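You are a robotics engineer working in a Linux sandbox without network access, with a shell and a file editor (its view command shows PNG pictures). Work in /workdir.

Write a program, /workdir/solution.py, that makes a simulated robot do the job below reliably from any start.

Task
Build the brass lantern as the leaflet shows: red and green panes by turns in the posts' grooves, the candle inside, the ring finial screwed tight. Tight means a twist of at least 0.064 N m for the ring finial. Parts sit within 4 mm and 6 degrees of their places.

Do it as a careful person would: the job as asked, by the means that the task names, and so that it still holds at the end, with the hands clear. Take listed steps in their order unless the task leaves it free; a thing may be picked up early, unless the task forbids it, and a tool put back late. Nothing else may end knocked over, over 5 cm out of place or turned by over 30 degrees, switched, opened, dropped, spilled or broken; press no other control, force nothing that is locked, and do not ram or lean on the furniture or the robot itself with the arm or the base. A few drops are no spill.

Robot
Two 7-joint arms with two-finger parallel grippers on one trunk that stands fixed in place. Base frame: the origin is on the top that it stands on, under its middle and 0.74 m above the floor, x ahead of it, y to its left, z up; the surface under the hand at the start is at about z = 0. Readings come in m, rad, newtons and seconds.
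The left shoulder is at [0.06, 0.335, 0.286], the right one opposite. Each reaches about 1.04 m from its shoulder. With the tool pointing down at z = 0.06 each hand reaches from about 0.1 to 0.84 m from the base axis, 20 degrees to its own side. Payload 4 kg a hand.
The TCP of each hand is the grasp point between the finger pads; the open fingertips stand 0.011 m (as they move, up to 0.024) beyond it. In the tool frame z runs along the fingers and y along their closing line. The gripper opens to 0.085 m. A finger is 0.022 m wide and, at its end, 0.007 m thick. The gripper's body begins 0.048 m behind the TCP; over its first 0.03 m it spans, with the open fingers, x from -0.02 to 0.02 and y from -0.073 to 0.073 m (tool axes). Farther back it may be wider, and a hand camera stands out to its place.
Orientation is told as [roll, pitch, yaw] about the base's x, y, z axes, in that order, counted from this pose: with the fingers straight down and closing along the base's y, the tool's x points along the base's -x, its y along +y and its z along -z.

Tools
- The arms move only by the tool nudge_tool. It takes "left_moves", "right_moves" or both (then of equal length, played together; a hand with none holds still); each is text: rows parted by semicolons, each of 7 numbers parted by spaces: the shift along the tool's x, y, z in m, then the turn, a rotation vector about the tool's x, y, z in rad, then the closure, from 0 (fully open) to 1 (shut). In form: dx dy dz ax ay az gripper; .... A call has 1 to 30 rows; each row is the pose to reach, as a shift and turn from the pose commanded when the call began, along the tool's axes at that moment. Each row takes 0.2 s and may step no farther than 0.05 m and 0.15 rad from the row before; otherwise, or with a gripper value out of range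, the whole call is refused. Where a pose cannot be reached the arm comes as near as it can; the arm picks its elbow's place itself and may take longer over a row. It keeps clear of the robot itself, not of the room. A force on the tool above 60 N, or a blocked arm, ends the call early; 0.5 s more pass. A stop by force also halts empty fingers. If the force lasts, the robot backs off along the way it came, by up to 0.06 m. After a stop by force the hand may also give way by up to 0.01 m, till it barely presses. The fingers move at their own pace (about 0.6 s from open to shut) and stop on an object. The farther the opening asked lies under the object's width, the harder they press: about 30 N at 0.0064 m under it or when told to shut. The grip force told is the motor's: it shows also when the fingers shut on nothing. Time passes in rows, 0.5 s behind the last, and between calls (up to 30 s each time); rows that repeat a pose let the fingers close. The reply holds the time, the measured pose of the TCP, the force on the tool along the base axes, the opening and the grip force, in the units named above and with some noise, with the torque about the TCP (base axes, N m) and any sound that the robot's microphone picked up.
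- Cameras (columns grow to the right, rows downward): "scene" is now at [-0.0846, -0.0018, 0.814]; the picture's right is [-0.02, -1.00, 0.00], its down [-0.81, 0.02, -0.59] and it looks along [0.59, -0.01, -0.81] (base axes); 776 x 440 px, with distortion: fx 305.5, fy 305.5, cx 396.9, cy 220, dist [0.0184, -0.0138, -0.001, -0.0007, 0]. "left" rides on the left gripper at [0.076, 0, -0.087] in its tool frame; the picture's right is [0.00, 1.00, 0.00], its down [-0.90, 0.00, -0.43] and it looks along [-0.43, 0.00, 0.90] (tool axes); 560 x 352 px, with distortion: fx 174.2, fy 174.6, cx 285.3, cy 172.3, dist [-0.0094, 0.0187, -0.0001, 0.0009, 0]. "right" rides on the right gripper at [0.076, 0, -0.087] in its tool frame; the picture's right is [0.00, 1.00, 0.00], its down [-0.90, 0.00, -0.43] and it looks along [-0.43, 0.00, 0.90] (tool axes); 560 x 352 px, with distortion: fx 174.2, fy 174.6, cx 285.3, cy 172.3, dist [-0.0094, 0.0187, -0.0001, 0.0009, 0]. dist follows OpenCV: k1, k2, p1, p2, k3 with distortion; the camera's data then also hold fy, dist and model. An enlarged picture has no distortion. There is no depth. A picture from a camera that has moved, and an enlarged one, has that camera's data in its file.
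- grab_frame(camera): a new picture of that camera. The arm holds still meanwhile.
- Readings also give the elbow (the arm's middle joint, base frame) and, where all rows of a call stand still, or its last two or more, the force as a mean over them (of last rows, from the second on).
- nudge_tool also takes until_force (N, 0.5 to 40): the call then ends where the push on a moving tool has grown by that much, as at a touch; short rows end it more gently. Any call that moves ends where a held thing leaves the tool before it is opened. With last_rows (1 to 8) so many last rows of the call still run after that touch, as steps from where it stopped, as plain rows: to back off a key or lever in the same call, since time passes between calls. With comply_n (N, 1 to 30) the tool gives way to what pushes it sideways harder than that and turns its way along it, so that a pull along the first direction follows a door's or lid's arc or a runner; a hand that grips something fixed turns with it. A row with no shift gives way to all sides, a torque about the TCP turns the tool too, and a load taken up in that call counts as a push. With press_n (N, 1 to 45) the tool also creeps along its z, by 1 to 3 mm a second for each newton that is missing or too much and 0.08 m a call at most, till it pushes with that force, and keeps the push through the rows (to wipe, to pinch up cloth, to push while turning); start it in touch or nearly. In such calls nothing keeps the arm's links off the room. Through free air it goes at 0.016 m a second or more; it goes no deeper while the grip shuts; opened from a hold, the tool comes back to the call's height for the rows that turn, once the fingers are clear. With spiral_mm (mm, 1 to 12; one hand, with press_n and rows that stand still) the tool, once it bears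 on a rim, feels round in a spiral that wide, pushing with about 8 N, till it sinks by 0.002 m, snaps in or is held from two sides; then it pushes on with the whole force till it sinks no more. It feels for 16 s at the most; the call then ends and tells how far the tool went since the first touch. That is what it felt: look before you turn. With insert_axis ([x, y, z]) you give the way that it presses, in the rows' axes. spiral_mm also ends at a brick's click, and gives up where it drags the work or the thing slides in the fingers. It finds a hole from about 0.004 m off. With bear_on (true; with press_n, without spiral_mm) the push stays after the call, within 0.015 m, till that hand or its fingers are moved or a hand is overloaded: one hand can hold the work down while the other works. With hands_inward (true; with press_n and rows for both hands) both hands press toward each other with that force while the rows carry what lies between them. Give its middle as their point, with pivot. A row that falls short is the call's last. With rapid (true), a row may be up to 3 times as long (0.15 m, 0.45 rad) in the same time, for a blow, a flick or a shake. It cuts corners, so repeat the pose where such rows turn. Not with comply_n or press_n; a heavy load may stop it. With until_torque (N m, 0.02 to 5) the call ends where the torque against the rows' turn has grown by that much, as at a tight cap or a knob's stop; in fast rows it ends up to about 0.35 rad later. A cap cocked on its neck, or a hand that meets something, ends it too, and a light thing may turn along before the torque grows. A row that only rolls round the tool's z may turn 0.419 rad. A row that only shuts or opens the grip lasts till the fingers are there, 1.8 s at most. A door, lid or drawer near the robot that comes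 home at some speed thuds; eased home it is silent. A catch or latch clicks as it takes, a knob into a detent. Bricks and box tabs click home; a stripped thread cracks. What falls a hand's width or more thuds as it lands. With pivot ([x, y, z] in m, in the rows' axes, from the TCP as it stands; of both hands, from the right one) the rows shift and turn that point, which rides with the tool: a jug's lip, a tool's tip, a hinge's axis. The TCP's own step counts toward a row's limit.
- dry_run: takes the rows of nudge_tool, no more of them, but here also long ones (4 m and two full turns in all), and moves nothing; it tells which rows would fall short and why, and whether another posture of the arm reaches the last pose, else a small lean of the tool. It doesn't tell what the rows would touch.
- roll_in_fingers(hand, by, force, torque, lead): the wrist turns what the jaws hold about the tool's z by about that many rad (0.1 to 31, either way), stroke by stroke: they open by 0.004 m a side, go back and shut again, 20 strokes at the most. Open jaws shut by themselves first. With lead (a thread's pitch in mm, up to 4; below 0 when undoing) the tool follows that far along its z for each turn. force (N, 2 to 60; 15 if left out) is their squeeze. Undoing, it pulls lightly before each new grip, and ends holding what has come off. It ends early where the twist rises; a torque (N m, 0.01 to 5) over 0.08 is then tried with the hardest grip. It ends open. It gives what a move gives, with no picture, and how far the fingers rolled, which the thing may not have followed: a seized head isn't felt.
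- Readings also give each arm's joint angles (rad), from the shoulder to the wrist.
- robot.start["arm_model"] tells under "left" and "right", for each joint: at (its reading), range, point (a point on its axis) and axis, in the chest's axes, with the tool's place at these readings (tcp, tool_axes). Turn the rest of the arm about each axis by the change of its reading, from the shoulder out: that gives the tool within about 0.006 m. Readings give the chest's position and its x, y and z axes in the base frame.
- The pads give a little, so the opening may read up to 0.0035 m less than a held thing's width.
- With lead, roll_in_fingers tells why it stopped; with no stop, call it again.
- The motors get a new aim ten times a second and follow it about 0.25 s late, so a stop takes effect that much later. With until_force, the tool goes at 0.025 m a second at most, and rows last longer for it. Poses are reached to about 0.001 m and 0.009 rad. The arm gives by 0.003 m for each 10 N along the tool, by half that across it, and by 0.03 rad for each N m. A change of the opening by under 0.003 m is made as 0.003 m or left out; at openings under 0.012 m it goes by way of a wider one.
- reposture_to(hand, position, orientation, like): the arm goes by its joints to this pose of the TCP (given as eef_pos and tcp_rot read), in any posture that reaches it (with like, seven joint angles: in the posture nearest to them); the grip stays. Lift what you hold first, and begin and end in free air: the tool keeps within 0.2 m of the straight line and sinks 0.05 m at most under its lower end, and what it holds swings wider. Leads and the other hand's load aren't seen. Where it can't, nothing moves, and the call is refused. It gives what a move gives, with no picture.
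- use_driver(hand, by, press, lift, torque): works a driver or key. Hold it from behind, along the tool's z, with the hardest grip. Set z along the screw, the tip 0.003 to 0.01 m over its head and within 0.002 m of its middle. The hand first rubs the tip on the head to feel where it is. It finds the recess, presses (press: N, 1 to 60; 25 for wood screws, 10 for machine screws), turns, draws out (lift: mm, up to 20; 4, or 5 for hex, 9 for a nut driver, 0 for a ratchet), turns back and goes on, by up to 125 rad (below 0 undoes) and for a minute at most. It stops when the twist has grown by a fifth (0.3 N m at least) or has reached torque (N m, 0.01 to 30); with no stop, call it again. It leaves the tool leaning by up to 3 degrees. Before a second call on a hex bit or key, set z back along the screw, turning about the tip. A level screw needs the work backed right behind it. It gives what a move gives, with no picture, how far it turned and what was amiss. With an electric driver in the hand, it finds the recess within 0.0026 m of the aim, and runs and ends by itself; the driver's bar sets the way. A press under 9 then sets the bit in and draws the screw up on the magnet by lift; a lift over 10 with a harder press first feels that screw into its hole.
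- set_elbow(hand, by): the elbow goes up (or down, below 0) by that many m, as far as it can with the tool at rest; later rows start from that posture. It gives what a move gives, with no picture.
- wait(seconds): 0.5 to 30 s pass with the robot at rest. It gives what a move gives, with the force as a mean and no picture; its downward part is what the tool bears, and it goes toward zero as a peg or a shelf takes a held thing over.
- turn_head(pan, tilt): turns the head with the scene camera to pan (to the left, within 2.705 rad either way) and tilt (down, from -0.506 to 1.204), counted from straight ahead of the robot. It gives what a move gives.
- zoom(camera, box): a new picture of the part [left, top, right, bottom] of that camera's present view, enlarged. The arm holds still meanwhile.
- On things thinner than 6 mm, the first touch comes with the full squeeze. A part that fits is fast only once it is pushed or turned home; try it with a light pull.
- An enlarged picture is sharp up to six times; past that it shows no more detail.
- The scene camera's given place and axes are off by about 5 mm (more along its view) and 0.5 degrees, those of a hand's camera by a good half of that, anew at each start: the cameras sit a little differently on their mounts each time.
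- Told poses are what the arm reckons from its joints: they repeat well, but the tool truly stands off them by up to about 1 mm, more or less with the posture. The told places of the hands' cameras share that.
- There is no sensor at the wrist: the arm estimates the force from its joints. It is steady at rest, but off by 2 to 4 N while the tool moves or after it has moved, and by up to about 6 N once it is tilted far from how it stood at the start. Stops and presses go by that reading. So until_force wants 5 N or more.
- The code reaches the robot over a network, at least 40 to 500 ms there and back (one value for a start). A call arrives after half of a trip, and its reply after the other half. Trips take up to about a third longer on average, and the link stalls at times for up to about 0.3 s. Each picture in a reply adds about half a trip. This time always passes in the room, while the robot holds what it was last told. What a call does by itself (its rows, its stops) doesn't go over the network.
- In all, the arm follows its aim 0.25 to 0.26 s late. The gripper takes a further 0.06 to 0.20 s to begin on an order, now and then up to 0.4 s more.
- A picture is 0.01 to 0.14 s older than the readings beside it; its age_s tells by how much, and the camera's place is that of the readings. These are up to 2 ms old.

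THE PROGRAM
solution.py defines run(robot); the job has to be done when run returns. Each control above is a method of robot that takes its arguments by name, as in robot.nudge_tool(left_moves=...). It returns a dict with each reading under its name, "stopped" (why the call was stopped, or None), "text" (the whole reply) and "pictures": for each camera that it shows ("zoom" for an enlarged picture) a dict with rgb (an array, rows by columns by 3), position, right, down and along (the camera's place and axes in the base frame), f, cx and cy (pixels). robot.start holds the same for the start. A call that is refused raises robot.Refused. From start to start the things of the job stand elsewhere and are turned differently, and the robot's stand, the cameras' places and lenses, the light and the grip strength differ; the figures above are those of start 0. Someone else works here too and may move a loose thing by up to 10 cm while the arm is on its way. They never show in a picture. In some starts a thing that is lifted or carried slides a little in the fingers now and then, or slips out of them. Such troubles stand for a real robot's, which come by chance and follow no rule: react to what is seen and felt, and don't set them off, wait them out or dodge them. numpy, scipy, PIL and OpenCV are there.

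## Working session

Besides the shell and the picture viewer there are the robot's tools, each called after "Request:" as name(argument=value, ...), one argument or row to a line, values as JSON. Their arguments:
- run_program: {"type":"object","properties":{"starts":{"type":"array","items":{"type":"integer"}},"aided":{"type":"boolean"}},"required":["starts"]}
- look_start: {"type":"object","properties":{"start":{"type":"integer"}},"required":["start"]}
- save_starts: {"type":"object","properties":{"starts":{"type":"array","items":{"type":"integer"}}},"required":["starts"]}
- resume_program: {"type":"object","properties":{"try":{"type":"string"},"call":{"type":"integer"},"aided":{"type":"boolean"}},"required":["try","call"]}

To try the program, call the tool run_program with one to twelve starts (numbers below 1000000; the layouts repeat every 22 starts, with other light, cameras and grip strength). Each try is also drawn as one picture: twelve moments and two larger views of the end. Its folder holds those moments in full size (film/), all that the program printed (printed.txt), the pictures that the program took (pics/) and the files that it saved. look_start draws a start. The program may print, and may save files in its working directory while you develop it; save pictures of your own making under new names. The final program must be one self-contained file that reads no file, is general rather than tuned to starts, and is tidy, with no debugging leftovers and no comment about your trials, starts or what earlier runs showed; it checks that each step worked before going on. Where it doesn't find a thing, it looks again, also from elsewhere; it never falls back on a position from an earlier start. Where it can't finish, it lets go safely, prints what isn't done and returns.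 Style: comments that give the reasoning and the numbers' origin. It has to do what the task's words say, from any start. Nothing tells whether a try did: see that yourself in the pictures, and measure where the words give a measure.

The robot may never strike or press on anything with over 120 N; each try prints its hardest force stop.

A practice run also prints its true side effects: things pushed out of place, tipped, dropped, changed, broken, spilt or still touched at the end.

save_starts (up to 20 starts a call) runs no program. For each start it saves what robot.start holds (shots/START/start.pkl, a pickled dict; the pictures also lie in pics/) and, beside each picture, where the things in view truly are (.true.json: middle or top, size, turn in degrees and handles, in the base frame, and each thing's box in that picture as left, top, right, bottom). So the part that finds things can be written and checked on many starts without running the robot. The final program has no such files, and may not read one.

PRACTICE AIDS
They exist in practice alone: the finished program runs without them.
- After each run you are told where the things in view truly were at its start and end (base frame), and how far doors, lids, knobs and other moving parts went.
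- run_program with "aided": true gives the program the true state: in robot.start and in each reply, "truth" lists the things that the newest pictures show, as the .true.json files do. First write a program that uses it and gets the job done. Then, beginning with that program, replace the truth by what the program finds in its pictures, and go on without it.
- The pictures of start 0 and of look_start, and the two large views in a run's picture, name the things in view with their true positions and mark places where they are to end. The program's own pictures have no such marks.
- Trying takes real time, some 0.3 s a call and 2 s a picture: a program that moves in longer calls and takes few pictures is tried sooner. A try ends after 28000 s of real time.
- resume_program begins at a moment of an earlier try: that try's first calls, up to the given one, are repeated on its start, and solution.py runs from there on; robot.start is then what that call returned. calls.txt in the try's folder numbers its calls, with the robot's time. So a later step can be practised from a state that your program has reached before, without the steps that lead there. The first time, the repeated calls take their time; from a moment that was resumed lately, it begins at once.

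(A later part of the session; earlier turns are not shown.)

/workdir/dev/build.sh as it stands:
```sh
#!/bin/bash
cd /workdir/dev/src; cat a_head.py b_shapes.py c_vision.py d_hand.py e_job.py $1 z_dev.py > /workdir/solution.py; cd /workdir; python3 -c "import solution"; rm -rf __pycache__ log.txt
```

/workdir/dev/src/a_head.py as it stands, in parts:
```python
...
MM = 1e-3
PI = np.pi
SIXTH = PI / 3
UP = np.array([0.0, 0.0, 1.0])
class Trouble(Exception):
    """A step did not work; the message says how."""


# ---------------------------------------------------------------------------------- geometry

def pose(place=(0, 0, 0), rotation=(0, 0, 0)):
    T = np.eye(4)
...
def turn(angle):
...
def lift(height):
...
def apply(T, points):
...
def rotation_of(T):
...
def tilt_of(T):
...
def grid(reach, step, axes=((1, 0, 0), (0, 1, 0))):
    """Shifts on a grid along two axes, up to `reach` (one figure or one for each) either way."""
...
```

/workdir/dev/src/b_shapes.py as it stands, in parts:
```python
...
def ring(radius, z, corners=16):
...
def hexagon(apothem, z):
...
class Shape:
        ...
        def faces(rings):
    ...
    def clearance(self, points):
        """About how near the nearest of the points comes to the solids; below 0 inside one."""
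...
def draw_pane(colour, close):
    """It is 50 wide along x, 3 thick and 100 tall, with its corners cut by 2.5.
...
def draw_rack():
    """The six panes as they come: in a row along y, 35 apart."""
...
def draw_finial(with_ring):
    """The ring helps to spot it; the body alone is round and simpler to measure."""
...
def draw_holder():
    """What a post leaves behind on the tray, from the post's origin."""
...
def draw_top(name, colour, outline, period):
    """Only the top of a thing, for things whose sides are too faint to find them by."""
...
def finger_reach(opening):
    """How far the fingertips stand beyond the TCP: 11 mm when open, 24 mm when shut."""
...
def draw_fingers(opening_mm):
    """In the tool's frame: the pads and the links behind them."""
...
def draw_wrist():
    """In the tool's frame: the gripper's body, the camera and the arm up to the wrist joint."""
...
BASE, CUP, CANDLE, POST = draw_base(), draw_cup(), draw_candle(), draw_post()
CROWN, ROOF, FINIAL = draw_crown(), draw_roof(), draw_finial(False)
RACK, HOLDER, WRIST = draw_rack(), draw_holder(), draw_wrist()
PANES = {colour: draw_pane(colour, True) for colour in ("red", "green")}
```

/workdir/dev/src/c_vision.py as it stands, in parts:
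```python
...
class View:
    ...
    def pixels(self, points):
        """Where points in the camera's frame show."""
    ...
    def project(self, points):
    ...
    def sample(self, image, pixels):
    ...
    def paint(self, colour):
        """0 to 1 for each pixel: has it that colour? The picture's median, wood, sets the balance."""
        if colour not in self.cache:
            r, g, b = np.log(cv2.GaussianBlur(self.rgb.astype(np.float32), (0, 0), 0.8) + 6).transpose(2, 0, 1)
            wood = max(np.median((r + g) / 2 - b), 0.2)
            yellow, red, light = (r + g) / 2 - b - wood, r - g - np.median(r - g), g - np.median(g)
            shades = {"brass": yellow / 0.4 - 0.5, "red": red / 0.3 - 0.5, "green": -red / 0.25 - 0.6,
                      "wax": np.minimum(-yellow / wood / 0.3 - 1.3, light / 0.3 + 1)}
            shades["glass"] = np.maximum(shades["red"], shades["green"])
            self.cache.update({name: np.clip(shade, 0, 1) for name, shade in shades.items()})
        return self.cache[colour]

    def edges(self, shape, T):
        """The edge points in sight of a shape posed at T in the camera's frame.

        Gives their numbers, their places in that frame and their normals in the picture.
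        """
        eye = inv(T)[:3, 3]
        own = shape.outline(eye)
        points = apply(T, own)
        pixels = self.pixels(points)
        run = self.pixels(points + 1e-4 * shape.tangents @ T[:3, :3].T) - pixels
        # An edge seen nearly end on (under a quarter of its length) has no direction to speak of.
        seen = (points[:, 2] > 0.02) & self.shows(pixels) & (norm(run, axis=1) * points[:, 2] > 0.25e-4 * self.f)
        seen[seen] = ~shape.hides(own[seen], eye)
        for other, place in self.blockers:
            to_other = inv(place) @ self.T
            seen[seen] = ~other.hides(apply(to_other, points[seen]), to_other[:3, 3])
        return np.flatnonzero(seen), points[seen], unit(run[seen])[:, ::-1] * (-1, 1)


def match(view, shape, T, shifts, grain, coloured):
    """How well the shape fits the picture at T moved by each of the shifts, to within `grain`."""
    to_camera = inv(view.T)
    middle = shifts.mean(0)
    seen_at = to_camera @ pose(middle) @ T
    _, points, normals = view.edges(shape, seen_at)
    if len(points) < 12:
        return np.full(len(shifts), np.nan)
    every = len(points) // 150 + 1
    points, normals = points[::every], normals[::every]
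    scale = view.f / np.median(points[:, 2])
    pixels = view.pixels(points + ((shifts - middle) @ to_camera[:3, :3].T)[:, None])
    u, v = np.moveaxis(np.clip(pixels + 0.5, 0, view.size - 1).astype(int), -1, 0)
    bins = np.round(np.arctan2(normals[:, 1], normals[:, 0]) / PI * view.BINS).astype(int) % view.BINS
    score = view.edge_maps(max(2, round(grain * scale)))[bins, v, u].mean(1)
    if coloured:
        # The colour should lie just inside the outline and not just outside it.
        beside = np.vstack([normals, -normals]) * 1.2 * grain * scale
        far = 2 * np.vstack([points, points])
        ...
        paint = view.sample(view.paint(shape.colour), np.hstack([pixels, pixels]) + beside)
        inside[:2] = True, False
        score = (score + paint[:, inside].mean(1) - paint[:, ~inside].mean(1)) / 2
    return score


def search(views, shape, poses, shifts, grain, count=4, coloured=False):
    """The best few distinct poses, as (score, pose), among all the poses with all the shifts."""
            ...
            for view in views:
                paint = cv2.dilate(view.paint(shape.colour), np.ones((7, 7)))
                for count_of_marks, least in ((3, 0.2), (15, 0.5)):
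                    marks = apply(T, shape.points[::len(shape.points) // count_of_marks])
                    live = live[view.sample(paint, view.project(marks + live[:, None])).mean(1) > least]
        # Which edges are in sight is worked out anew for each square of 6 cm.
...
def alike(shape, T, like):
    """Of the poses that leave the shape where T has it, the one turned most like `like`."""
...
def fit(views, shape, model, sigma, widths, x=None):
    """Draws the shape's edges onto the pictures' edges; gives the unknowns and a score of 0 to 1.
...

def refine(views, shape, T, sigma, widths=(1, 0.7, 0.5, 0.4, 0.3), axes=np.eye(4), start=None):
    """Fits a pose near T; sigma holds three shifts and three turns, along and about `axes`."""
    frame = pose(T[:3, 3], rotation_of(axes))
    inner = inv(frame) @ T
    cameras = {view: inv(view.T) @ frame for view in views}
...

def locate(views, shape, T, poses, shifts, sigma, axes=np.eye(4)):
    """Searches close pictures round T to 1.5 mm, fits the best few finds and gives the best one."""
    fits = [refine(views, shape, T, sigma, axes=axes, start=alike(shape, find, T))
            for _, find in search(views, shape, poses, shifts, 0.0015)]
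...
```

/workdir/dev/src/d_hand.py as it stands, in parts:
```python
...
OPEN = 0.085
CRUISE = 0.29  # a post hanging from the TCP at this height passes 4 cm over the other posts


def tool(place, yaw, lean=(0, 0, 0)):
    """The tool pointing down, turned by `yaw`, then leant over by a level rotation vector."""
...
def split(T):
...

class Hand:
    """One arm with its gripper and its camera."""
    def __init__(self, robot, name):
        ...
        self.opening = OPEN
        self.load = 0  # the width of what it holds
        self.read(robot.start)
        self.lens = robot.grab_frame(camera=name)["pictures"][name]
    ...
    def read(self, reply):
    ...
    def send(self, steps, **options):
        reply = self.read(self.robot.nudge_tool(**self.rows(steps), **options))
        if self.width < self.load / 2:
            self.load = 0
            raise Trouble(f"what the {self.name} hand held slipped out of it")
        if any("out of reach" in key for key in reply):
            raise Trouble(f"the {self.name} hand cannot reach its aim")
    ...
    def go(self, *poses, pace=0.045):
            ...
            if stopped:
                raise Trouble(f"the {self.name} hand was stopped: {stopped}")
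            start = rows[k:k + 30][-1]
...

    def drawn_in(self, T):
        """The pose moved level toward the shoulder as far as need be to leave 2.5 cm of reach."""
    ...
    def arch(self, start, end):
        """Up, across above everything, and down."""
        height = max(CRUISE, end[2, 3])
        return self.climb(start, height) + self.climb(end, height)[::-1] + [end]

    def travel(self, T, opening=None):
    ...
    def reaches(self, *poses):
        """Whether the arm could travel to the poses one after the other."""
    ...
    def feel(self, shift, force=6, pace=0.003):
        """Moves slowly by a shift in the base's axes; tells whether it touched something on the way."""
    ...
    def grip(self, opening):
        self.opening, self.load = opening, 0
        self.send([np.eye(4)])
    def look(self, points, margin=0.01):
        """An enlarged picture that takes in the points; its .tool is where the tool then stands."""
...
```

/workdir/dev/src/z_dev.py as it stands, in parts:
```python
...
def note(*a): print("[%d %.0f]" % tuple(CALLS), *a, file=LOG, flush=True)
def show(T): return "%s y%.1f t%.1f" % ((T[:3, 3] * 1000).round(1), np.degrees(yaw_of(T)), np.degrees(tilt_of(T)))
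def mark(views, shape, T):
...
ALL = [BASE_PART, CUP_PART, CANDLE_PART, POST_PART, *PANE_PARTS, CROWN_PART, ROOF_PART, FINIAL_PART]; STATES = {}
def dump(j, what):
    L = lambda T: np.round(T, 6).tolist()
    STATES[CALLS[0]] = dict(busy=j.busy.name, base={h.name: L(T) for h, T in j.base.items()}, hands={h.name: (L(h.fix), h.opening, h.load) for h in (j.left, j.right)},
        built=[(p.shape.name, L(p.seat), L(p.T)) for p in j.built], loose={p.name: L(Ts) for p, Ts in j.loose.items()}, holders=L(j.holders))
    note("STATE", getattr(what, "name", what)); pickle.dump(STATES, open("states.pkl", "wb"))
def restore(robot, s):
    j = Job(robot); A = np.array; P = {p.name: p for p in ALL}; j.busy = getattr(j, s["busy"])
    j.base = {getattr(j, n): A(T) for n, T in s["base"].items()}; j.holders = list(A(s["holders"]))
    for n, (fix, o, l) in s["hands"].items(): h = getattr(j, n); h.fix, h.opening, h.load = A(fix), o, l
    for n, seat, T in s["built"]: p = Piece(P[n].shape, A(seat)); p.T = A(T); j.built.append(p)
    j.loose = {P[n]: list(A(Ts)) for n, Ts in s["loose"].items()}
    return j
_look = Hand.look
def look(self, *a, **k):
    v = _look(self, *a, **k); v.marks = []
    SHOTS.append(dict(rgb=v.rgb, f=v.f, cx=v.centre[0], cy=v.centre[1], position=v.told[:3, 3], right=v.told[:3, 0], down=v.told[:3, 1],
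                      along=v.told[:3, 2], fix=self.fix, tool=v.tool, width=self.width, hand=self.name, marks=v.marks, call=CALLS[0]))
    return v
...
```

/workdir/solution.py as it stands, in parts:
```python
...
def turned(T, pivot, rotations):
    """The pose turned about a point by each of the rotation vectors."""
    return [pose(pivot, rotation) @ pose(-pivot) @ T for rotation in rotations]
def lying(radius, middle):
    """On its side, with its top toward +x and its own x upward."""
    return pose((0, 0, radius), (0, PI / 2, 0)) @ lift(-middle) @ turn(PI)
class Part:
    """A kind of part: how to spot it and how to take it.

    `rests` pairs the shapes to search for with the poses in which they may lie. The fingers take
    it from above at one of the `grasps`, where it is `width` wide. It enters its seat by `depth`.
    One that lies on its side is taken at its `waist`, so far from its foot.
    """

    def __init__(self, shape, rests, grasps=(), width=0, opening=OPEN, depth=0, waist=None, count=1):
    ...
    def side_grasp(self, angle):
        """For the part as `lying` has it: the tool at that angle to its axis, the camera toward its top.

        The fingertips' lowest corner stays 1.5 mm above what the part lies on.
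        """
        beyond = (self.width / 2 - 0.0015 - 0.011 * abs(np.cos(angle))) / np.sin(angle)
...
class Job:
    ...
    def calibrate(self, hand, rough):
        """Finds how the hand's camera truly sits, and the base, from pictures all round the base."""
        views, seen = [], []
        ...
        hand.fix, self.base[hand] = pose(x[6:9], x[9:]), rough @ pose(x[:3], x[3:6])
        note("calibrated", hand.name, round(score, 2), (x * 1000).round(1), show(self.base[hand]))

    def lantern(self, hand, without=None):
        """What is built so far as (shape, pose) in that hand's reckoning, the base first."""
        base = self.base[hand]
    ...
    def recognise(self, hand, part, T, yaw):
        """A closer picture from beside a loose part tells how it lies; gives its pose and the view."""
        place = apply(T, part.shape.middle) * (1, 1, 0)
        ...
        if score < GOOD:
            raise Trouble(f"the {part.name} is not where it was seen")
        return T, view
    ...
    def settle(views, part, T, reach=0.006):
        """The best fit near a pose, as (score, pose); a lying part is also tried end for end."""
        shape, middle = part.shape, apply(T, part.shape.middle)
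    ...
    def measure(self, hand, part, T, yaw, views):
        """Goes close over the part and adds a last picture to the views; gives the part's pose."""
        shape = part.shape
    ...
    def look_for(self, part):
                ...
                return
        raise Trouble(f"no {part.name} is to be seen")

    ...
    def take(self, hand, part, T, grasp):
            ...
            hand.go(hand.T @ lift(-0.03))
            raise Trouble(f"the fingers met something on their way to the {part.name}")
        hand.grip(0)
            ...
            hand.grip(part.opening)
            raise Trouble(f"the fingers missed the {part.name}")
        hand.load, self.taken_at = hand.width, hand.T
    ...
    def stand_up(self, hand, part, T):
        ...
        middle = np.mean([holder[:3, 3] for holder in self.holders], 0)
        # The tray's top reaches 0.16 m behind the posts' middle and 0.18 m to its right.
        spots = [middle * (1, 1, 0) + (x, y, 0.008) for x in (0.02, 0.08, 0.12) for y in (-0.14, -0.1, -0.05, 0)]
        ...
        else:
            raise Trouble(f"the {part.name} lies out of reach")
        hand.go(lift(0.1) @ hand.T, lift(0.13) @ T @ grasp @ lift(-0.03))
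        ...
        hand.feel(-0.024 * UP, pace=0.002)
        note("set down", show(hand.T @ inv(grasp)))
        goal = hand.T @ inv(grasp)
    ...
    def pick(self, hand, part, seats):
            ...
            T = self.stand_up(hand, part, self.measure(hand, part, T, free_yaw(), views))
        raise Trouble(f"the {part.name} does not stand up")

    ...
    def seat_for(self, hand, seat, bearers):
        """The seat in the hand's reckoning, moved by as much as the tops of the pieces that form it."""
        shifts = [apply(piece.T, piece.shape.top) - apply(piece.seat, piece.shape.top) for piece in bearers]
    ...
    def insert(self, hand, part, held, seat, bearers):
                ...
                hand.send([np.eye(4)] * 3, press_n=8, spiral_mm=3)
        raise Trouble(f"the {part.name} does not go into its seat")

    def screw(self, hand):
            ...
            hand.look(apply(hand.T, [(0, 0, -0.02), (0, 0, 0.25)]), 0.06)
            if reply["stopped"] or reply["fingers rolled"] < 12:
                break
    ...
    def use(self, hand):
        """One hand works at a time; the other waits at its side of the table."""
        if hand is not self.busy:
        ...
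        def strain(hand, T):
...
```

View /workdir/runs/017_start17/seq.png

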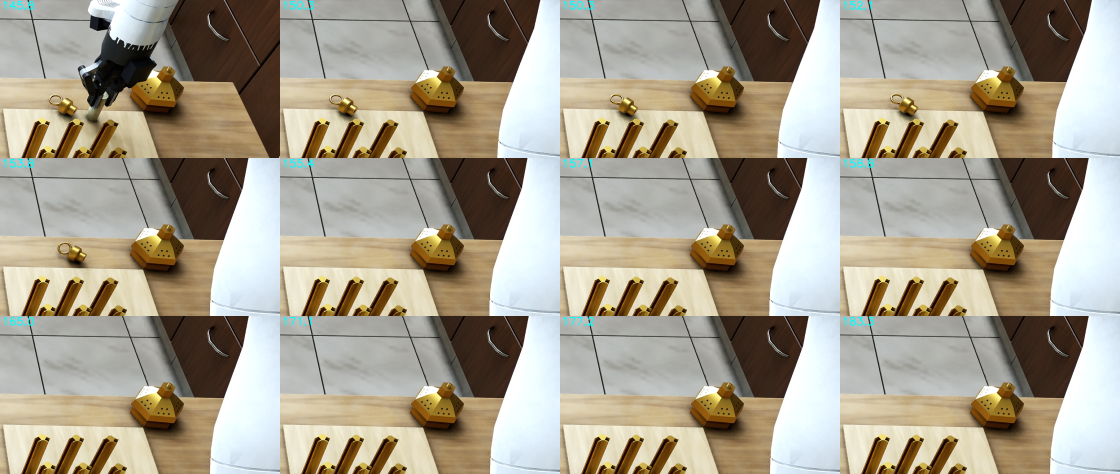

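```bash
cd /workdir/dev/src; cp e_job.py ../e_job_old.py; python3 - <<'E'
def rep(f,a,b):
    s=open(f).read(); assert s.count(a)==1,(f,a,s.count(a)); open(f,'w').write(s.replace(a,b))
import re
s=open('b_shapes.py').read()
s=re.sub(r'def draw_rack\(\):.*?return s\n\n\n','',s,flags=re.S,count=1).replace('RACK, HOLDER, WRIST = draw_rack(), draw_holder(), draw_wrist()','HOLDER, WRIST = draw_holder(), draw_wrist()')
open('b_shapes.py','w').write(s)
f='c_vision.py'
rep(f,'''            shades["glass"] = np.maximum(shades["red"], shades["green"])
''','')
rep(f,'''    def edges(self, shape, T):''','''    def ignore(self, shape, T):
        """Wipes a known thing's colour out, so that it is not taken for another. Brass may pass for red."""
        outline = cv2.convexHull(self.project(apply(T, shape.corners)).round().astype(np.int32))
        for colour in ("brass", "red", "wax") if shape.colour == "brass" else (shape.colour,):
            cv2.fillConvexPoly(self.paint(colour), outline, 0)

    def tinted(self, colour, pixels):
        """How much of the colour there is within 3 pixels of each of the pixels."""
        return self.sample(cv2.dilate(self.paint(colour), np.ones((7, 7))), pixels)

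    def edges(self, shape, T):''')
rep(f,'''        inside[:2] = True, False
        score = (score + paint[:, inside].mean(1) - paint[:, ~inside].mean(1)) / 2
''','''        # A thing seen edge on has next to no inside; then its colour on the outline counts instead.
        on_outline = view.sample(view.paint(shape.colour), pixels).mean(1)
        within = (paint[:, inside].sum(1) + 10 * on_outline) / (inside.sum() + 10)
        score = (score + within - paint[:, ~inside].sum(1) / max((~inside).sum(), 1)) / 2
''')
rep(f,'''                paint = cv2.dilate(view.paint(shape.colour), np.ones((7, 7)))
''','')
rep(f,'''view.sample(paint, view.project(marks + live[:, None])).mean(1) > least]''','''view.tinted(shape.colour, view.project(marks + live[:, None])).mean(1) > least]''')
rep(f,'''axes=np.eye(4), start=None):
    """Fits a pose near T; sigma holds three shifts and three turns, along and about `axes`."""
    frame = pose(T[:3, 3], rotation_of(axes))
''','''frame=None, start=None):
    """Fits a pose near T; sigma holds three shifts and three turns, along and about the frame's axes."""
    frame = pose(T[:3, 3]) if frame is None else frame
''')
rep(f,'''sigma, axes=np.eye(4)):''','''sigma, frame=None):''')
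rep(f,'''sigma, axes=axes, start''','''sigma, frame=frame, start''')

f='d_hand.py'
rep(f,'''CRUISE = 0.29  # a post hanging from the TCP at this height passes 4 cm over the other posts
''','')
rep(f,'''        self.load = 0  # the width of what it holds
''','''        self.load = None
        self.skyline = 0.13  # the top of the tallest thing on its ways: at first the posts
''')
rep(f,'''class Hand:''','''class Load:
    """What a hand holds: the part, its pose in the tool's frame, and where it can be put back."""

    def __init__(self, part, held, width, source):
        self.part, self.held, self.width, self.source = part, held, width, source


class Hand:''')
rep(f,'''        if self.width < self.load / 2:
            self.load = 0
            raise Trouble(f"what the {self.name} hand held slipped out of it")
''','''        if self.load and self.width < self.load.width / 2:
            load, self.load = self.load, None
            raise Mishap(f"the {load.part.name} slipped out of the {self.name} hand")
''')
rep(f,'''raise Trouble(f"the {self.name} hand was stopped: {stopped}")''','''raise Mishap(f"the {self.name} hand was stopped: {stopped}")''')
rep(f,'''        """Up, across above everything, and down."""
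        height = max(CRUISE, end[2, 3])
''','''        """Up, across with the fingertips or their load 3 cm above everything, and down."""
        hang = apply(self.load.held, self.load.part.shape.corners)[:, 2].max() if self.load else 0
        height = max(self.skyline + max(hang, 0.04) + 0.03, end[2, 3])
''')
rep(f,'''self.opening, self.load = opening, 0''','''self.opening, self.load = opening, None''')
rep(f,'''    def drawn_in(self, T):''','''    def strain(self, T):
        """How awkward a pose is; it grows steeply near the end of the wrist's or the arm's range."""
        winding, stretch = abs(self.winding(T)[0]), abs(norm(self.stretch(T)) - 0.53)
        return 0.05 * winding + 5 * max(winding - 2.55, 0) + stretch + 40 * max(stretch - 0.18, 0)

    def drawn_in(self, T):''')
rep('a_head.py','''    """A step did not work; the message says how."""
''','''    """A step did not work; the message says how."""


class Mishap(Trouble):
    """Something fell, stuck or was bumped, so what is already built may have suffered."""
''')
E
cat > e_job.py <<'E'

# ------------------------------------------------------------------------------------- parts

def spun(poses, period, step):
    return [turn(angle) @ T for T in poses for angle in np.arange(0, period - 1e-6, step)]


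def turned(T, pivot, rotations):
    """The pose turned about a point by each of the rotation vectors."""
    return [pose(pivot, rotation) @ pose(-pivot) @ T for rotation in rotations]


def lying(radius, middle):
    """On its side, with its top toward +x and its own x upward."""
    return pose((0, 0, radius), (0, PI / 2, 0)) @ lift(-middle) @ turn(PI)


def lies(T):
    return tilt_of(T) > 1


def from_above(height, count, x=0.0, first=0.0):
    return [tool((x, 0, height), first + k * 2 * PI / count) for k in range(count)]


class Part:
    """A kind of part: how to spot it and how to take it.

    `rests` pairs the shapes to search for with the poses in which it comes, `falls` with those in
    which it may lie after a fall. The fingers, open by `opening`, take it from above at one of
    the `grasps`, where it is `width` wide. It enters its seat by `depth`. One that lies on its
    side is taken at its `waist`, so far from its foot, where it is `girth` wide.
    """

    def __init__(self, shape, rests, falls=(), grasps=(), width=0, opening=OPEN, depth=0, waist=0, girth=0):
        self.shape, self.name, self.rests, self.falls = shape, shape.name, list(rests), list(falls)
        self.grasps, self.width, self.opening, self.depth = grasps, width, opening, depth
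        self.waist, self.girth = waist, girth or width
        self.racked = shape.top[2] > 0.09  # posts and panes cannot stand by themselves

    def face_up(self, T):
        """A lying part's pose, rolled to have its x upward like `lying`; a pane goes by its faces."""
        rolls = (-PI / 2, PI / 2) if self.shape.colour in PANES else np.arange(360) * PI / 180
        return max((T @ turn(roll) for roll in rolls), key=lambda U: U[2, 0])

    def side_grasp(self, angle):
        """For the part as `lying` has it: the tool at that angle to its axis, the camera toward its top.

        The fingertips' lowest corner stays 1.5 mm above what a round part lies on.
        """
        beyond = (self.width / 2 - 0.0015 - 0.011 * abs(np.cos(angle))) / np.sin(angle)
        return tool((0, 0, self.waist), 0, (0, angle, 0)) @ lift(beyond - finger_reach(self.girth))


# Loose parts lie on the table or on a tray 8 mm high, or lean on a tray's edge; so the search is 4 mm up.
HALFWAY = lift(0.004)
BASE_PART = Part(BASE, [(BASE, spun([lift(0)], SIXTH, PI / 45))])
CUP_PART = Part(CUP, [(CUP, [HALFWAY] + spun([pose((0, 0, 0.006), (0.35, 0, 0))], 2 * PI, PI / 4))],
                [(CUP, spun([HALFWAY @ lying(0.015, 0.014)], 2 * PI, PI / 9))],
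                from_above(0.036, 24), width=0.030, opening=0.052, depth=0.008, waist=0.017)
CANDLE_PART = Part(CANDLE, [(draw_top("candle", "wax", ring(10.5, 61.5), 0), [HALFWAY]),
                            (CANDLE, spun([HALFWAY @ lying(0.0105, 0.03)], PI, PI / 18))], [],
                   from_above(0.064, 24), width=0.021, opening=0.042, depth=0.0223, waist=0.04)
# A post lies on its inner side, on a groove or on a flank.
POST_FALLS = [HALFWAY @ lying(height, 0.06) @ turn(roll)
              for height, roll in ((0.0096, 0), (0.0112, 1.05), (0.0112, -1.05), (0.0063, 2.47), (0.0063, -2.47))]
POST_PART = Part(POST, [(POST, spun([lift(0.009)], 2 * PI, PI / 9))], [(POST, spun(POST_FALLS, 2 * PI, PI / 24))],
                 from_above(0.117, 2, -0.0016, PI / 2), width=0.0156, opening=0.034, depth=0.013,
                 waist=0.045, girth=0.02)
PANE_PARTS = [Part(shape, [(draw_pane(colour, False), spun([lift(0.008)], PI, PI / 24))],
                   [(draw_pane(colour, False), spun([HALFWAY @ lying(0.0015, 0.05) @ turn(PI / 2)], PI, PI / 30))],
                   from_above(0.105, 2), width=0.0032, opening=0.020, depth=0.104, waist=0.035, girth=0.05)
              for colour, shape in PANES.items()]
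CROWN_PART = Part(CROWN, [(CROWN, spun([HALFWAY], SIXTH, PI / 45))], [],
                  from_above(0.029, 6), width=0.080, depth=0.010)
ROOF_PART = Part(ROOF, [(ROOF, spun([HALFWAY], SIXTH, PI / 30))], [],
                 from_above(0.083, 6), width=0.0225, opening=0.042, depth=0.0133)
FINIAL_PART = Part(FINIAL, [(draw_finial(True), spun([HALFWAY], PI, PI / 8) + spun(
    [HALFWAY @ lying(0.0139, 0.02) @ turn(roll) for roll in (0, -1, 1)], 2 * PI, PI / 9))], [],
                   from_above(0.035, 24), width=0.0278, opening=0.050, depth=0.012, waist=0.02)

GOOD = 0.38  # a fit on the right thing scores 0.45 to 0.9, one on chance edges about 0.3
HOVER = 0.015  # a held part waits so far over its seat, in case it has slid down in the fingers
SLANT = np.radians(65)  # a lying part is stood up with the tool 25 degrees off upright, then 25 off level

# How far a thing may be from where it is thought to be: three shifts, then three turns.
FIXED = (1e-5,) * 6
ON_TABLE = (0.005, 0.005, 0.0002, 0.002, 0.002, 0.03)
IN_RACK = (0.01, 0.01, 0.0005, 0.01, 0.01, 0.2)
LOOSE = (0.01, 0.01, 0.005, 0.2, 0.2, 0.2)
IN_SEAT = (0.002, 0.002, 0.001, 0.02, 0.02, 0.05)
HELD_FAST = (0.0005, 0.0008, 0.0005, 0.005, 0.005, 0.01)
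HELD_SLID = (0.004, 0.001, 0.004, 0.01, 0.04, 0.02)


class Piece:
    """A place in the lantern: the part for it, its seat on the base, and the pieces that form the seat."""

    def __init__(self, part, seat, bearers=()):
        self.part, self.shape, self.seat, self.bearers = part, part.shape, seat, bearers
        self.T = seat  # where it was last seen, on the base
        self.done = False


def leaflet():
    """The pieces in the leaflet's order. The sockets lie 62 mm from the base's middle."""
    cup = Piece(CUP_PART, lift(0.012))
    candle = Piece(CANDLE_PART, lift(0.018), [cup])
    posts = [Piece(POST_PART, turn(k * SIXTH) @ pose((0.062, 0, 0.013))) for k in range(6)]
    between = pose((0.062 * np.cos(PI / 6), 0, 0.026)) @ turn(PI / 2)
    panes = [Piece(PANE_PARTS[k % 2], turn((k + 0.5) * SIXTH) @ between, [posts[k], posts[(k + 1) % 6]])
             for k in range(6)]
    crown = Piece(CROWN_PART, lift(0.120), posts)
    roof = Piece(ROOF_PART, lift(0.134), [crown])
    return [cup, candle, *posts, *panes, crown, roof, Piece(FINIAL_PART, lift(0.208), [roof])]


# --------------------------------------------------------------------------------------- job

class Job:
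    def __init__(self, robot):
        self.robot = robot
        self.hands = self.left, self.right = Hand(robot, "left"), Hand(robot, "right")
        self.busy = self.right
        self.pieces = leaflet()
        self.base = {}      # by hand, since the two arms' reckonings differ by 2 to 3 mm
        self.loose = {piece.part: [] for piece in self.pieces}  # where each part's pieces were last seen
        self.lost_at = {}   # by part: the y near which to look for it first
        self.rejected = []  # (part, place) of finds that a closer look did not bear out
        self.holders = []   # where the posts stood
        self.home = {}      # by part: an empty place in its rack

    # ---- the hands

    def use(self, hand):
        """One hand works at a time; the other waits at its side of the table."""
        if hand is not self.busy:
            self.park(self.busy)
        self.busy = hand
        return hand

    @staticmethod
    def park(hand):
        hand.travel(tool((0.45, 0.45 * hand.side, 0.33), PI), OPEN)

    def lantern(self, hand, without=None):
        """What is built so far as (shape, pose) in that hand's reckoning, the base first."""
        base = self.base[hand]
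        return [(BASE, base)] + [(piece.shape, base @ piece.T) for piece in self.pieces
                                 if piece.done and piece is not without]

    def things(self, hand):
        return self.lantern(hand) + [(part.shape, T) for part, poses in self.loose.items() for T in poses]

    def obstacles(self, hand):
        things = self.things(hand) + [(HOLDER, T) for T in self.holders]
        return np.vstack([apply(T, np.vstack([shape.points[::3], shape.corners])) for shape, T in things])

    @staticmethod
    def cost(hand, T, opening, obstacles):
        """The strain of a pose, and 0.1 more for each mm that it comes nearer than 12 mm to other things."""
        own = apply(inv(T), obstacles)
        room = min(WRIST.clearance(own) - 0.008, draw_fingers(round(opening / MM)).clearance(own))
        return hand.strain(T) + 100 * max(0.012 - room, 0)

    # ---- finding

    def survey(self, x, y):
        """Two pictures of the table round that place from 13 cm apart; gives them and the places in them."""
        hand = self.busy
        corners = [(x + dx, y + dy, 0.02) for dx in (-0.215, 0.2) for dy in (-0.22, 0.22)]
        views = []
        for dx, dy in sorted(((0.02, -0.06), (-0.03, 0.06)), key=lambda d: abs(y + d[1] - hand.T[1, 3])):
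            hand.travel(hand.drawn_in(tool((x + dx, y + dy, 0.33), PI)))
            views.append(hand.look(corners, 0))
        return views, grid((0.2, 0.24), 0.003) + (x, y, 0)

    def spot(self, views, shifts, part, rests, count):
        """The likeliest poses of a part in a survey's pictures, `count` of them at most."""
        def middle(T):
            return apply(T, part.shape.middle)

        finds = [(score - 0.1 * sum(other is part and norm(middle(T) - place) < 0.03 for other, place in self.rejected), T)
                 for shape, poses in rests
                 for score, T in search(views, shape, poses, shifts, 0.003, 12 * count, coloured=True)]
        kept = []
        for score, T in sorted(finds, key=lambda f: -f[0]):
            if score > 0.42 and all(norm(middle(T) - middle(U)) > 0.025 for _, U in kept):
                kept.append((score, T))
        note("survey", part.name, [(round(float(s), 2), show(T)) for s, T in kept[:count + 1]])
        return [T for _, T in kept[:count]]

    def find_parts(self, x, y, parts, fallen=False):
        """Surveys round that place and notes where the parts are; what is known is left out of the search."""
        hand = self.use(self.left if y > 0 else self.right)
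        views, shifts = self.survey(x, y)
        for part in parts:
            self.loose[part] = []
            for view, (shape, T) in product(views, self.things(hand)):
                view.ignore(shape, T)
            count = sum(piece.part is part and not piece.done for piece in self.pieces)
            self.loose[part] = self.spot(views, shifts, part, part.rests + part.falls * fallen, count)
            self.lost_at[part] = y
            for T in self.loose[part]: mark(views, part.shape, T)

    def look_for(self, part):
        """Looks where the part was lost, then to either side of that, then nearer to the robot."""
        y = np.clip(self.lost_at[part], -0.35, 0.35)
        side = np.sign(y)
        for x, y in ((0.55, y), (0.55, y - 0.2 * side), (0.55, y + 0.15 * side), (0.38, 0.38 * side),
                     (0.55, y - 0.5 * side), (0.38, -0.38 * side)):
            self.find_parts(x, y, [part], fallen=True)
            if self.loose[part]:
                return
        raise Trouble(f"no {part.name} is to be seen")

    def find_base(self):
        """The base's rough pose, turned as it was before if it has been seen before."""
        for y in (0.0, 0.15 * self.busy.side, -0.1 * self.busy.side):
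            views, shifts = self.survey(0.55, y)
            for T in self.spot(views, shifts, BASE_PART, BASE_PART.rests, 1):
                return alike(BASE, T, self.base.get(self.busy, T))
        raise Trouble("the base is not to be seen")

    def calibrate(self, hand, rough):
        """Finds how the hand's camera truly sits, and the base, from pictures all round the base."""
        views, seen = [], []
        for shift, yaw in (((0, 0.1 * hand.side, 0.2), PI), ((0, -0.1 * hand.side, 0.2), PI), ((0, 0, 0.09), 1.4 * PI),
                           ((0, 0, 0.09), PI), ((0, 0, 0.09), 0.6 * PI), ((0.03, 0, 0.15), 0.12 * PI)):
            (hand.go if views else hand.travel)(hand.drawn_in(tool(rough[:3, 3] + shift, yaw * hand.side)))
            view = hand.look(apply(rough, BASE.corners))
            score, T = locate([view], BASE, rough, turned(rough, rough[:3, 3], np.outer(np.arange(-2, 3), 0.02 * UP)),
                              grid(0.015, 0.0015), (0.01, 0.01, 0.01, 0.01, 0.01, 0.05))
            note("cal", round(score, 2), show(T))
            if score < GOOD:
                raise Trouble("the base is not where it was seen")
            views.append(view)
            seen.append(inv(view.T) @ T)
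        # The unknowns are the base's pose and the camera's, which the brief puts within 3 mm and 0.3 degrees.
        sigma = np.array([0.01, 0.01, 0.00002, 0.002, 0.002, 0.05] + [0.005] * 3 + [0.008] * 3)
        marks = hexagon(0.055, 0.02)

        def model(x, view):
            return inv(view.told @ pose(x[6:9], x[9:])) @ rough @ pose(x[:3], x[3:6])

        def misses(z):
            return np.concatenate([2 * (view.pixels(apply(model(z * sigma, view), marks))
                                        - view.pixels(apply(T, marks))).ravel() for view, T in zip(views, seen)] + [z])

        x = least_squares(misses, np.zeros(12), loss="soft_l1").x * sigma
        x, score = fit(views, BASE, model, sigma, (0.4, 0.3, 0.3), x)
        note("calibrated", hand.name, round(score, 2), (x * 1000).round(1), show(rough @ pose(x[:3], x[3:6])))
        if score < GOOD:
            raise Trouble("the pictures of the base do not agree")
        hand.fix, self.base[hand] = pose(x[6:9], x[9:]), rough @ pose(x[:3], x[3:6])

    @staticmethod
    def settle(views, part, T, reach=0.006):
        """The best fit near a pose, as (score, pose); a lying part is also tried end for end."""
        shape, middle = part.shape, apply(T, part.shape.middle)
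        turns = np.outer(np.linspace(-0.2, 0.2, 9), UP)
        if lies(T):
            poses = turned(T, middle, np.vstack([turns, turns + PI * UP]))
        else:
            poses = turned(T, middle, turns if shape.period else grid(0.2, 0.2))
        sigma = IN_RACK if part.racked and not lies(T) and len(views) == 1 else LOOSE
        if len(views) > 1:
            poses = [lift(h) @ U for U in poses for h in (-0.004, 0, 0.004)]
        finds = search(views, shape, poses, grid(reach, 0.0015), 0.0015)
        return max((refine(views, shape, U, sigma) for _, U in finds), key=lambda f: f[0])

    def believe(self, view, part, T):
        """Makes sure that the picture shows the part's edges and its colour at that pose."""
        score, _ = refine([view], part.shape, T, FIXED, (0.4,))
        outline = view.pixels(view.edges(part.shape, inv(view.T) @ T)[1])
        note("believe", part.name, round(score, 2), "tint", view.tinted(part.shape.colour, outline).mean().round(2), show(T), T[:3, 2].round(2))
        mark([view], part.shape, T)
        if score < GOOD or view.tinted(part.shape.colour, outline).mean() < 0.3:
            self.rejected.append((part, apply(T, part.shape.middle)))
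            raise Trouble(f"the {part.name} is not where it was seen")

    def recognise(self, hand, part, T, yaw):
        """A closer picture from beside a loose part tells how it lies; gives its pose and the view."""
        place = apply(T, part.shape.middle) * (1, 1, 0)
        high = tool(place + 0.19 * UP, yaw)
        sides = [high @ pose(shift) for shift in ((-0.08, 0, 0), (-0.03, 0.09, 0), (-0.03, -0.09, 0))]
        hand.travel(min(sides, key=lambda U: max(norm(hand.stretch(U)), 0.67)), part.opening)
        view = hand.look(apply(T, part.shape.corners), 0.03)
        finds = [find for shape, poses in part.falls + part.rests * (not part.racked) for flat in (False, True)
                 for find in search([view], shape, [U for U in poses if lies(U) == flat],
                                    grid(0.024, 0.003) + place, 0.003, 2, coloured=True)]
        _, T = max((self.settle([view], part, U) for _, U in finds), key=lambda f: f[0], default=(0, T))
        self.believe(view, part, T)
        return T, view

    def measure(self, hand, part, T, yaw, views):
        """Goes close over the part and adds a last picture to the views; gives the part's pose."""
        shape = part.shape
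        top = apply(T, shape.middle) + (0.02 + 0.05 * part.racked) * UP if lies(T) else apply(T, shape.top)
        over = tool(top + 0.045 * UP, yaw)
        if views:
            hand.go(lift(max(hand.T[2, 3] - over[2, 3], 0)) @ over, over)
        else:
            hand.travel(over, part.opening)
        view = hand.look(apply(T, shape.corners), 0.015)
        _, T = self.settle(views + [view], part, T, 0.006 if views else 0.012)
        # The last picture must bear it out alone, since the part may just have been moved.
        self.believe(view, part, T)
        return T

    def study(self, hand, part, T):
        """Two close pictures of a part that may lie on its side, from a side with room; gives its pose."""
        obstacles, place = self.obstacles(hand), apply(T, part.shape.middle) + 0.06 * UP
        yaw = min(np.arange(12) * PI / 6, key=lambda yaw: self.cost(hand, tool(place, yaw), part.opening, obstacles))
        T, view = self.recognise(hand, part, T, yaw)
        return self.measure(hand, part, T, yaw, [view])

    # ---- taking

    @staticmethod
    def shut(hand, part, T, width, play=0.002):
        """Grips the part at T and checks the grip by its width, which the soft pads make up to 3.5 mm less."""
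        opening = hand.opening
        hand.grip(0)
        note("gripped", hand.width, show(hand.T))
        if not max(width - 0.0015 - play, 0.0015) < hand.width < width + play:
            hand.grip(opening)
            raise Trouble(f"the fingers missed the {part.name}")
        hand.load = Load(part, inv(hand.T) @ T, hand.width, T)

    def take(self, hand, part, T, grasp):
        """Goes down over the part by feel and grips it; the fingers centre it as the grasp has it."""
        aim = T @ grasp
        hand.go(aim @ lift(-0.03))
        if hand.feel(aim[:3, 3] - hand.T[:3, 3], pace=0.005) and norm((aim - hand.T)[:3, 3]) > 0.004:
            raise Trouble(f"the fingers met something on their way to the {part.name}")
        self.shut(hand, part, T, part.width)
        hand.load.held = inv(grasp)

    def stand_up(self, hand, part, T):
        """Moves a short round part that lies on its side to a free place on the tray; gives its new pose.

        The tool takes it leaning and sets it on its foot leaning the other way. Where the arm
        cannot lean like that, it first lays the part down again, turned to a better side.
        """
        obstacles, T = self.obstacles(hand), part.face_up(T)
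        middle = np.mean([holder[:3, 3] for holder in self.holders], 0)
        # The tray's top reaches 0.16 m behind the posts' middle and 0.18 m to its right.
        spots = [middle * (1, 1, 0) + (x, y, 0.008) for x in (0.02, 0.08, 0.11) for y in (-0.14, -0.1, -0.05, 0)]
        spots = [spot for spot in spots if norm((obstacles - spot)[:, :2], axis=1).min() > 0.035]

        def cost(pose_of_part, grasp):
            return self.cost(hand, pose_of_part @ grasp, part.opening, obstacles)

        slanted, square = part.side_grasp(SLANT), part.side_grasp(PI / 2)
        stands = [pose(spot) @ turn(heading) for spot in spots for heading in np.arange(16) * PI / 8]
        plans = sorted(((cost(T, slanted) + cost(U, slanted), slanted, U) for U in stands), key=lambda p: p[0])[:3]
        lays = sorted(((cost(U, slanted), U) for U in (S @ lying(part.width / 2, part.waist) for S in stands)),
                      key=lambda p: p[0])[:8]
        # Laying it down first counts 2, as much as a bump: it is the way out, not the rule.
        plans += sorted(((2 + later + cost(T, grasp) + cost(U, grasp), grasp, U)
                         for later, U in lays for grasp in (square, square @ turn(PI))), key=lambda p: p[0])[:3]
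        for price, grasp, goal in sorted(plans, key=lambda p: p[0]):
            note("plan", round(price, 2), grasp is slanted, show(goal))
            if hand.reaches(T @ grasp, goal @ grasp):
                break
        else:
            raise Trouble(f"the {part.name} lies out of reach")
        hand.go(lift(0.1) @ hand.T, lift(0.13) @ T @ grasp @ lift(-0.03))
        self.take(hand, part, T, grasp)
        return self.set_down(hand, goal, 0.012)

    @staticmethod
    def set_down(hand, T, height):
        """Lowers the load from that height onto a place by feel and lets go; gives the load's pose."""
        part, held = hand.load.part, hand.load.held
        hand.travel(lift(height) @ T @ inv(held))
        hand.feel(-(height + 0.012) * UP, pace=0.002)
        T = hand.T @ held
        note("set down", show(T))
        hand.grip(max(part.opening, hand.width + 0.012) if part.racked else part.opening)
        hand.go(hand.T @ lift(-0.04))
        return T

    def raise_up(self, hand, part, T):
        """Stands a short part up if it lies, and makes sure of that; gives its pose."""
        for _ in range(4):
            T = self.study(hand, part, T)
            if not lies(T):
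                return T
            T = self.stand_up(hand, part, T)
        raise Trouble(f"the {part.name} does not stand up")

    def hand_over(self, giver, piece, T):
        """One hand takes a fallen post or pane across its waist and holds it upright for the other."""
        part, taker = piece.part, self.left if giver is self.right else self.right
        fallen = self.study(giver, part, T)
        T = part.face_up(fallen)
        # The camera faces the foot: it will hang underneath, out of the other hand's way.
        grasp = tool((0, 0, part.waist), 0, (0, PI / 2, 0)) @ turn(PI) @ lift(0.003 - finger_reach(part.girth))
        # There the giver's camera passes 2 cm over the posts, and its tool points at the taker.
        for heading in (0.5, 0.62, 0.38):
            upright = pose((0.47, -0.08 * giver.side, 0.215)) @ turn(heading * PI * giver.side)
            if giver.reaches(T @ grasp, upright @ grasp):
                break
        else:
            raise Trouble(f"the {part.name} lies out of reach")
        giver.opening = part.girth + 0.012 + 0.008 * (part is POST_PART)
        above = T @ grasp @ lift(-0.03)
        giver.go(lift(max(giver.T[2, 3] - above[2, 3], 0.03)) @ above, above)
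        # A pane is only 3 mm thick, so the fingertips find the table by touch, then leave room to close.
        if giver.feel(0.04 * giver.T[:3, 2]):
            giver.go(giver.T @ lift(0.0012 + finger_reach(giver.opening) - finger_reach(part.girth)))
        self.shut(giver, part, fallen, part.girth, 0.005)
        giver.travel(upright @ inv(T) @ giver.T)

        # A post rolls in the grip, so the taker first looks which way it faces.
        T = giver.T @ giver.load.held
        taker.travel(tool(apply(T, part.shape.top) + 0.05 * UP, -PI / 2 * giver.side), part.opening)
        view = taker.look(apply(T, part.shape.corners), 0.015)
        rolls = turned(T, T[:3, 3], np.outer(np.arange(0, part.shape.period, PI / 24), UP))
        _, T = locate([view], part.shape, T, rolls, grid(0.009, 0.0015), (0.01, 0.01, 0.002, 0.03, 0.03, 10))
        self.believe(view, part, T)
        grasp = self.choose_grasp(taker, piece, T)
        T = alike(part.shape, self.measure(taker, part, T, split(T @ grasp)[1], [view]), T)
        self.take(taker, part, T, grasp)
        taker.load.source = self.home[part]
        giver.grip(part.girth + 0.02)
        giver.go(giver.T @ lift(-0.05), lift(0.03) @ giver.T @ lift(-0.2))
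        self.use(taker)

    def over_seat(self, hand, piece, held, T=None):
        """The tool's pose that has the part wait over its seat, turned the way that is easiest from T."""
        # Crown and roof would hide their seats, so they wait beside them, with the camera over the middle.
        aside = {CROWN_PART: 0.085, ROOF_PART: 0.085}.get(piece.part, 0.012 * (piece.part in PANE_PARTS))
        above = lift(piece.part.depth + HOVER) @ self.seat_for(hand, piece)
        ways = [above @ turn(angle) @ inv(held) @ pose((-aside, 0, 0))
                for angle in np.arange(0, 2 * PI - 0.01, piece.shape.period or PI / 6)]
        start = hand.winding(hand.T if T is None else T)[1]
        return min(ways, key=lambda U: hand.strain(U) + 0.05 * abs(hand.winding(U)[1] - start))

    def choose_grasp(self, hand, piece, T):
        """The grasp with most room at the part and least strain both there and at the seat."""
        obstacles, grasps = self.obstacles(hand), piece.part.grasps
        here = [self.cost(hand, T @ grasp, piece.part.opening, obstacles)
                + 0.02 * abs(hand.winding(T @ grasp)[1] - hand.winding(hand.T)[1]) for grasp in grasps]
        return grasps[min(np.argsort(here)[:4],
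                          key=lambda k: here[k] + hand.strain(self.over_seat(hand, piece, inv(grasps[k]), T @ grasps[k])))]

    def assign(self, piece):
        """Chooses the hand and the loose piece for a place; gives both.

        The hand at work goes on while it has reach to spare. What has fallen comes last.
        """
        part = piece.part

        def demand(hand, T):
            over_part = tool(apply(T, part.shape.middle) * (1, 1, 0) + part.shape.top + 0.055 * UP, 0)
            over_seat = lift(part.depth + HOVER) @ self.base[hand] @ piece.seat @ part.grasps[0]
            fetch, put = (norm(hand.stretch(U)) for U in (over_part, over_seat))
            return 1 + fetch if lies(T) else max(fetch, put, 0.705) + 0.02 * fetch + 0.001 * (hand is not self.busy)

        hand, k = min(product(self.hands, range(len(self.loose[part]))),
                      key=lambda c: demand(c[0], self.loose[part][c[1]]))
        return hand, self.loose[part].pop(k)

    def pick(self, piece):
        """Ends with a piece for that place hanging upright from the busy hand."""
        part = piece.part
        if not self.loose[part]:
            self.look_for(part)
        hand, T = self.assign(piece)
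        self.use(hand)
        if part.racked and lies(T):
            return self.hand_over(hand, piece, T)
        views = []
        if not part.racked:
            if lies(T):
                T = self.raise_up(hand, part, T)
            T, view = self.recognise(hand, part, T, split(T @ self.choose_grasp(hand, piece, T))[1])
            if lies(T):
                self.loose[part] = [T]
                raise Trouble(f"the {part.name} lies on its side")
            views = [view]
        self.home.setdefault(part, T)
        grasp = self.choose_grasp(hand, piece, T)
        self.home[part] = T = alike(part.shape, self.measure(hand, part, T, split(T @ grasp)[1], views), T)
        self.take(hand, part, T, grasp)

    # ---- putting in

    @staticmethod
    def see_held(load, view):
        """Measures the load's pose in the fingers, where it may have slid or swung about the pads."""
        shape, T, pads = load.part.shape, view.tool @ load.held, view.tool @ lift(0.014)
        fast = refine([view], shape, T, HELD_FAST, frame=pads)
        swung = turned(T, pads[:3, 3], np.outer(np.linspace(-0.15, 0.15, 13), pads[:3, 1]))
        slid = locate([view], shape, T, swung, grid((0.008, 0.012), 0.0015, pads[:3, [0, 2]].T), HELD_SLID, pads)
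        for score, U in (fast, slid): D = inv(pads) @ U @ inv(T) @ pads; note("held", round(score, 2), (D[:3, 3] * 1000).round(1), np.degrees(rotation_of(D)).round(1))
        # The freer fit always gains a little by chance; it must gain more than that.
        score, T = slid if slid[0] > fast[0] + 0.06 else fast
        mark([view], shape, T)
        if score > GOOD:
            load.held = inv(view.tool) @ T

    def see(self, hand, view, piece=None):
        """Measures a built piece, or else the base, anew; gives the fit's score, or None if it is hidden."""
        shape, T = (piece.shape, self.base[hand] @ piece.T) if piece else (BASE, self.base[hand])
        others, view.blockers = view.blockers, []
        in_full = len(view.edges(shape, inv(view.T) @ T)[0])
        view.blockers = others + self.lantern(hand, piece)[piece is None:]
        score = None
        if len(view.edges(shape, inv(view.T) @ T)[0]) > max(0.4 * in_full, 40):
            poses = turned(T, T[:3, 3], np.outer((-0.03, 0, 0.03) if shape.period else (0,), UP))
            score, U = locate([view], shape, T, poses, grid(0.005, 0.0015), IN_SEAT if piece else ON_TABLE)
            mark([view], shape, U)
            note("see", shape.name, round(score, 2), "top", ((apply(U, shape.top) - apply(T, shape.top)) * 1000).round(1), np.degrees(rotation_of(inv(T) @ U)).round(1))
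            if score > GOOD and piece:
                piece.T = inv(self.base[hand]) @ U
            elif score > GOOD:
                self.base[hand] = U
        view.blockers = others
        return score

    def seat_for(self, hand, piece):
        """The seat in the hand's reckoning, moved by as much as the tops of the pieces that form it."""
        shifts = [apply(bearer.T, bearer.shape.top) - apply(bearer.seat, bearer.shape.top) for bearer in piece.bearers]
        return self.base[hand] @ pose(np.mean(shifts or [np.zeros(3)], 0) * (1, 1, 0)) @ piece.seat

    def hover(self, hand, piece):
        """Brings the load close over its seat and looks at both; gives the tool's pose that seats it."""
        load, aim = hand.load, self.over_seat(hand, piece, hand.load.held)
        if norm((aim - hand.T)[:2, 3]) > 0.1:
            hand.travel(aim)
        else:
            hand.go(lift(max(aim[2, 3] - hand.T[2, 3], 0)) @ hand.T, aim)
        marks = [apply(self.base[hand] @ bearer.T, bearer.shape.corners) for bearer in piece.bearers]
        marks = marks or [apply(self.base[hand], BASE.corners)]
        view = hand.look(np.vstack(marks + [apply(hand.T @ load.held, piece.shape.corners)]), 0.008)
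        self.see_held(load, view)
        view.blockers.append((piece.shape, view.tool @ load.held))
        for bearer in piece.bearers:
            self.see(hand, view, bearer)
        if not piece.bearers and (self.see(hand, view) or 0) < GOOD:
            raise Mishap("the base is not where it was")
        return alike(piece.shape, self.seat_for(hand, piece), view.tool @ load.held) @ inv(load.held)

    def insert(self, hand, piece):
        """Lowers the load into its seat by feel; after a miss it looks again, and then also feels round."""
        part = piece.part
        # Halfway in, a part falls the rest of the way; the finial goes only as far as its thread.
        home = part.depth - 0.003 if part is FINIAL_PART else min(part.depth / 2, 0.008)
        for attempt in range(3):
            goal = self.hover(hand, piece)
            hand.go(lift(hand.T[2, 3] - goal[2, 3]) @ goal, lift(part.depth + 0.006) @ goal)
            for feels_round in (False, True):
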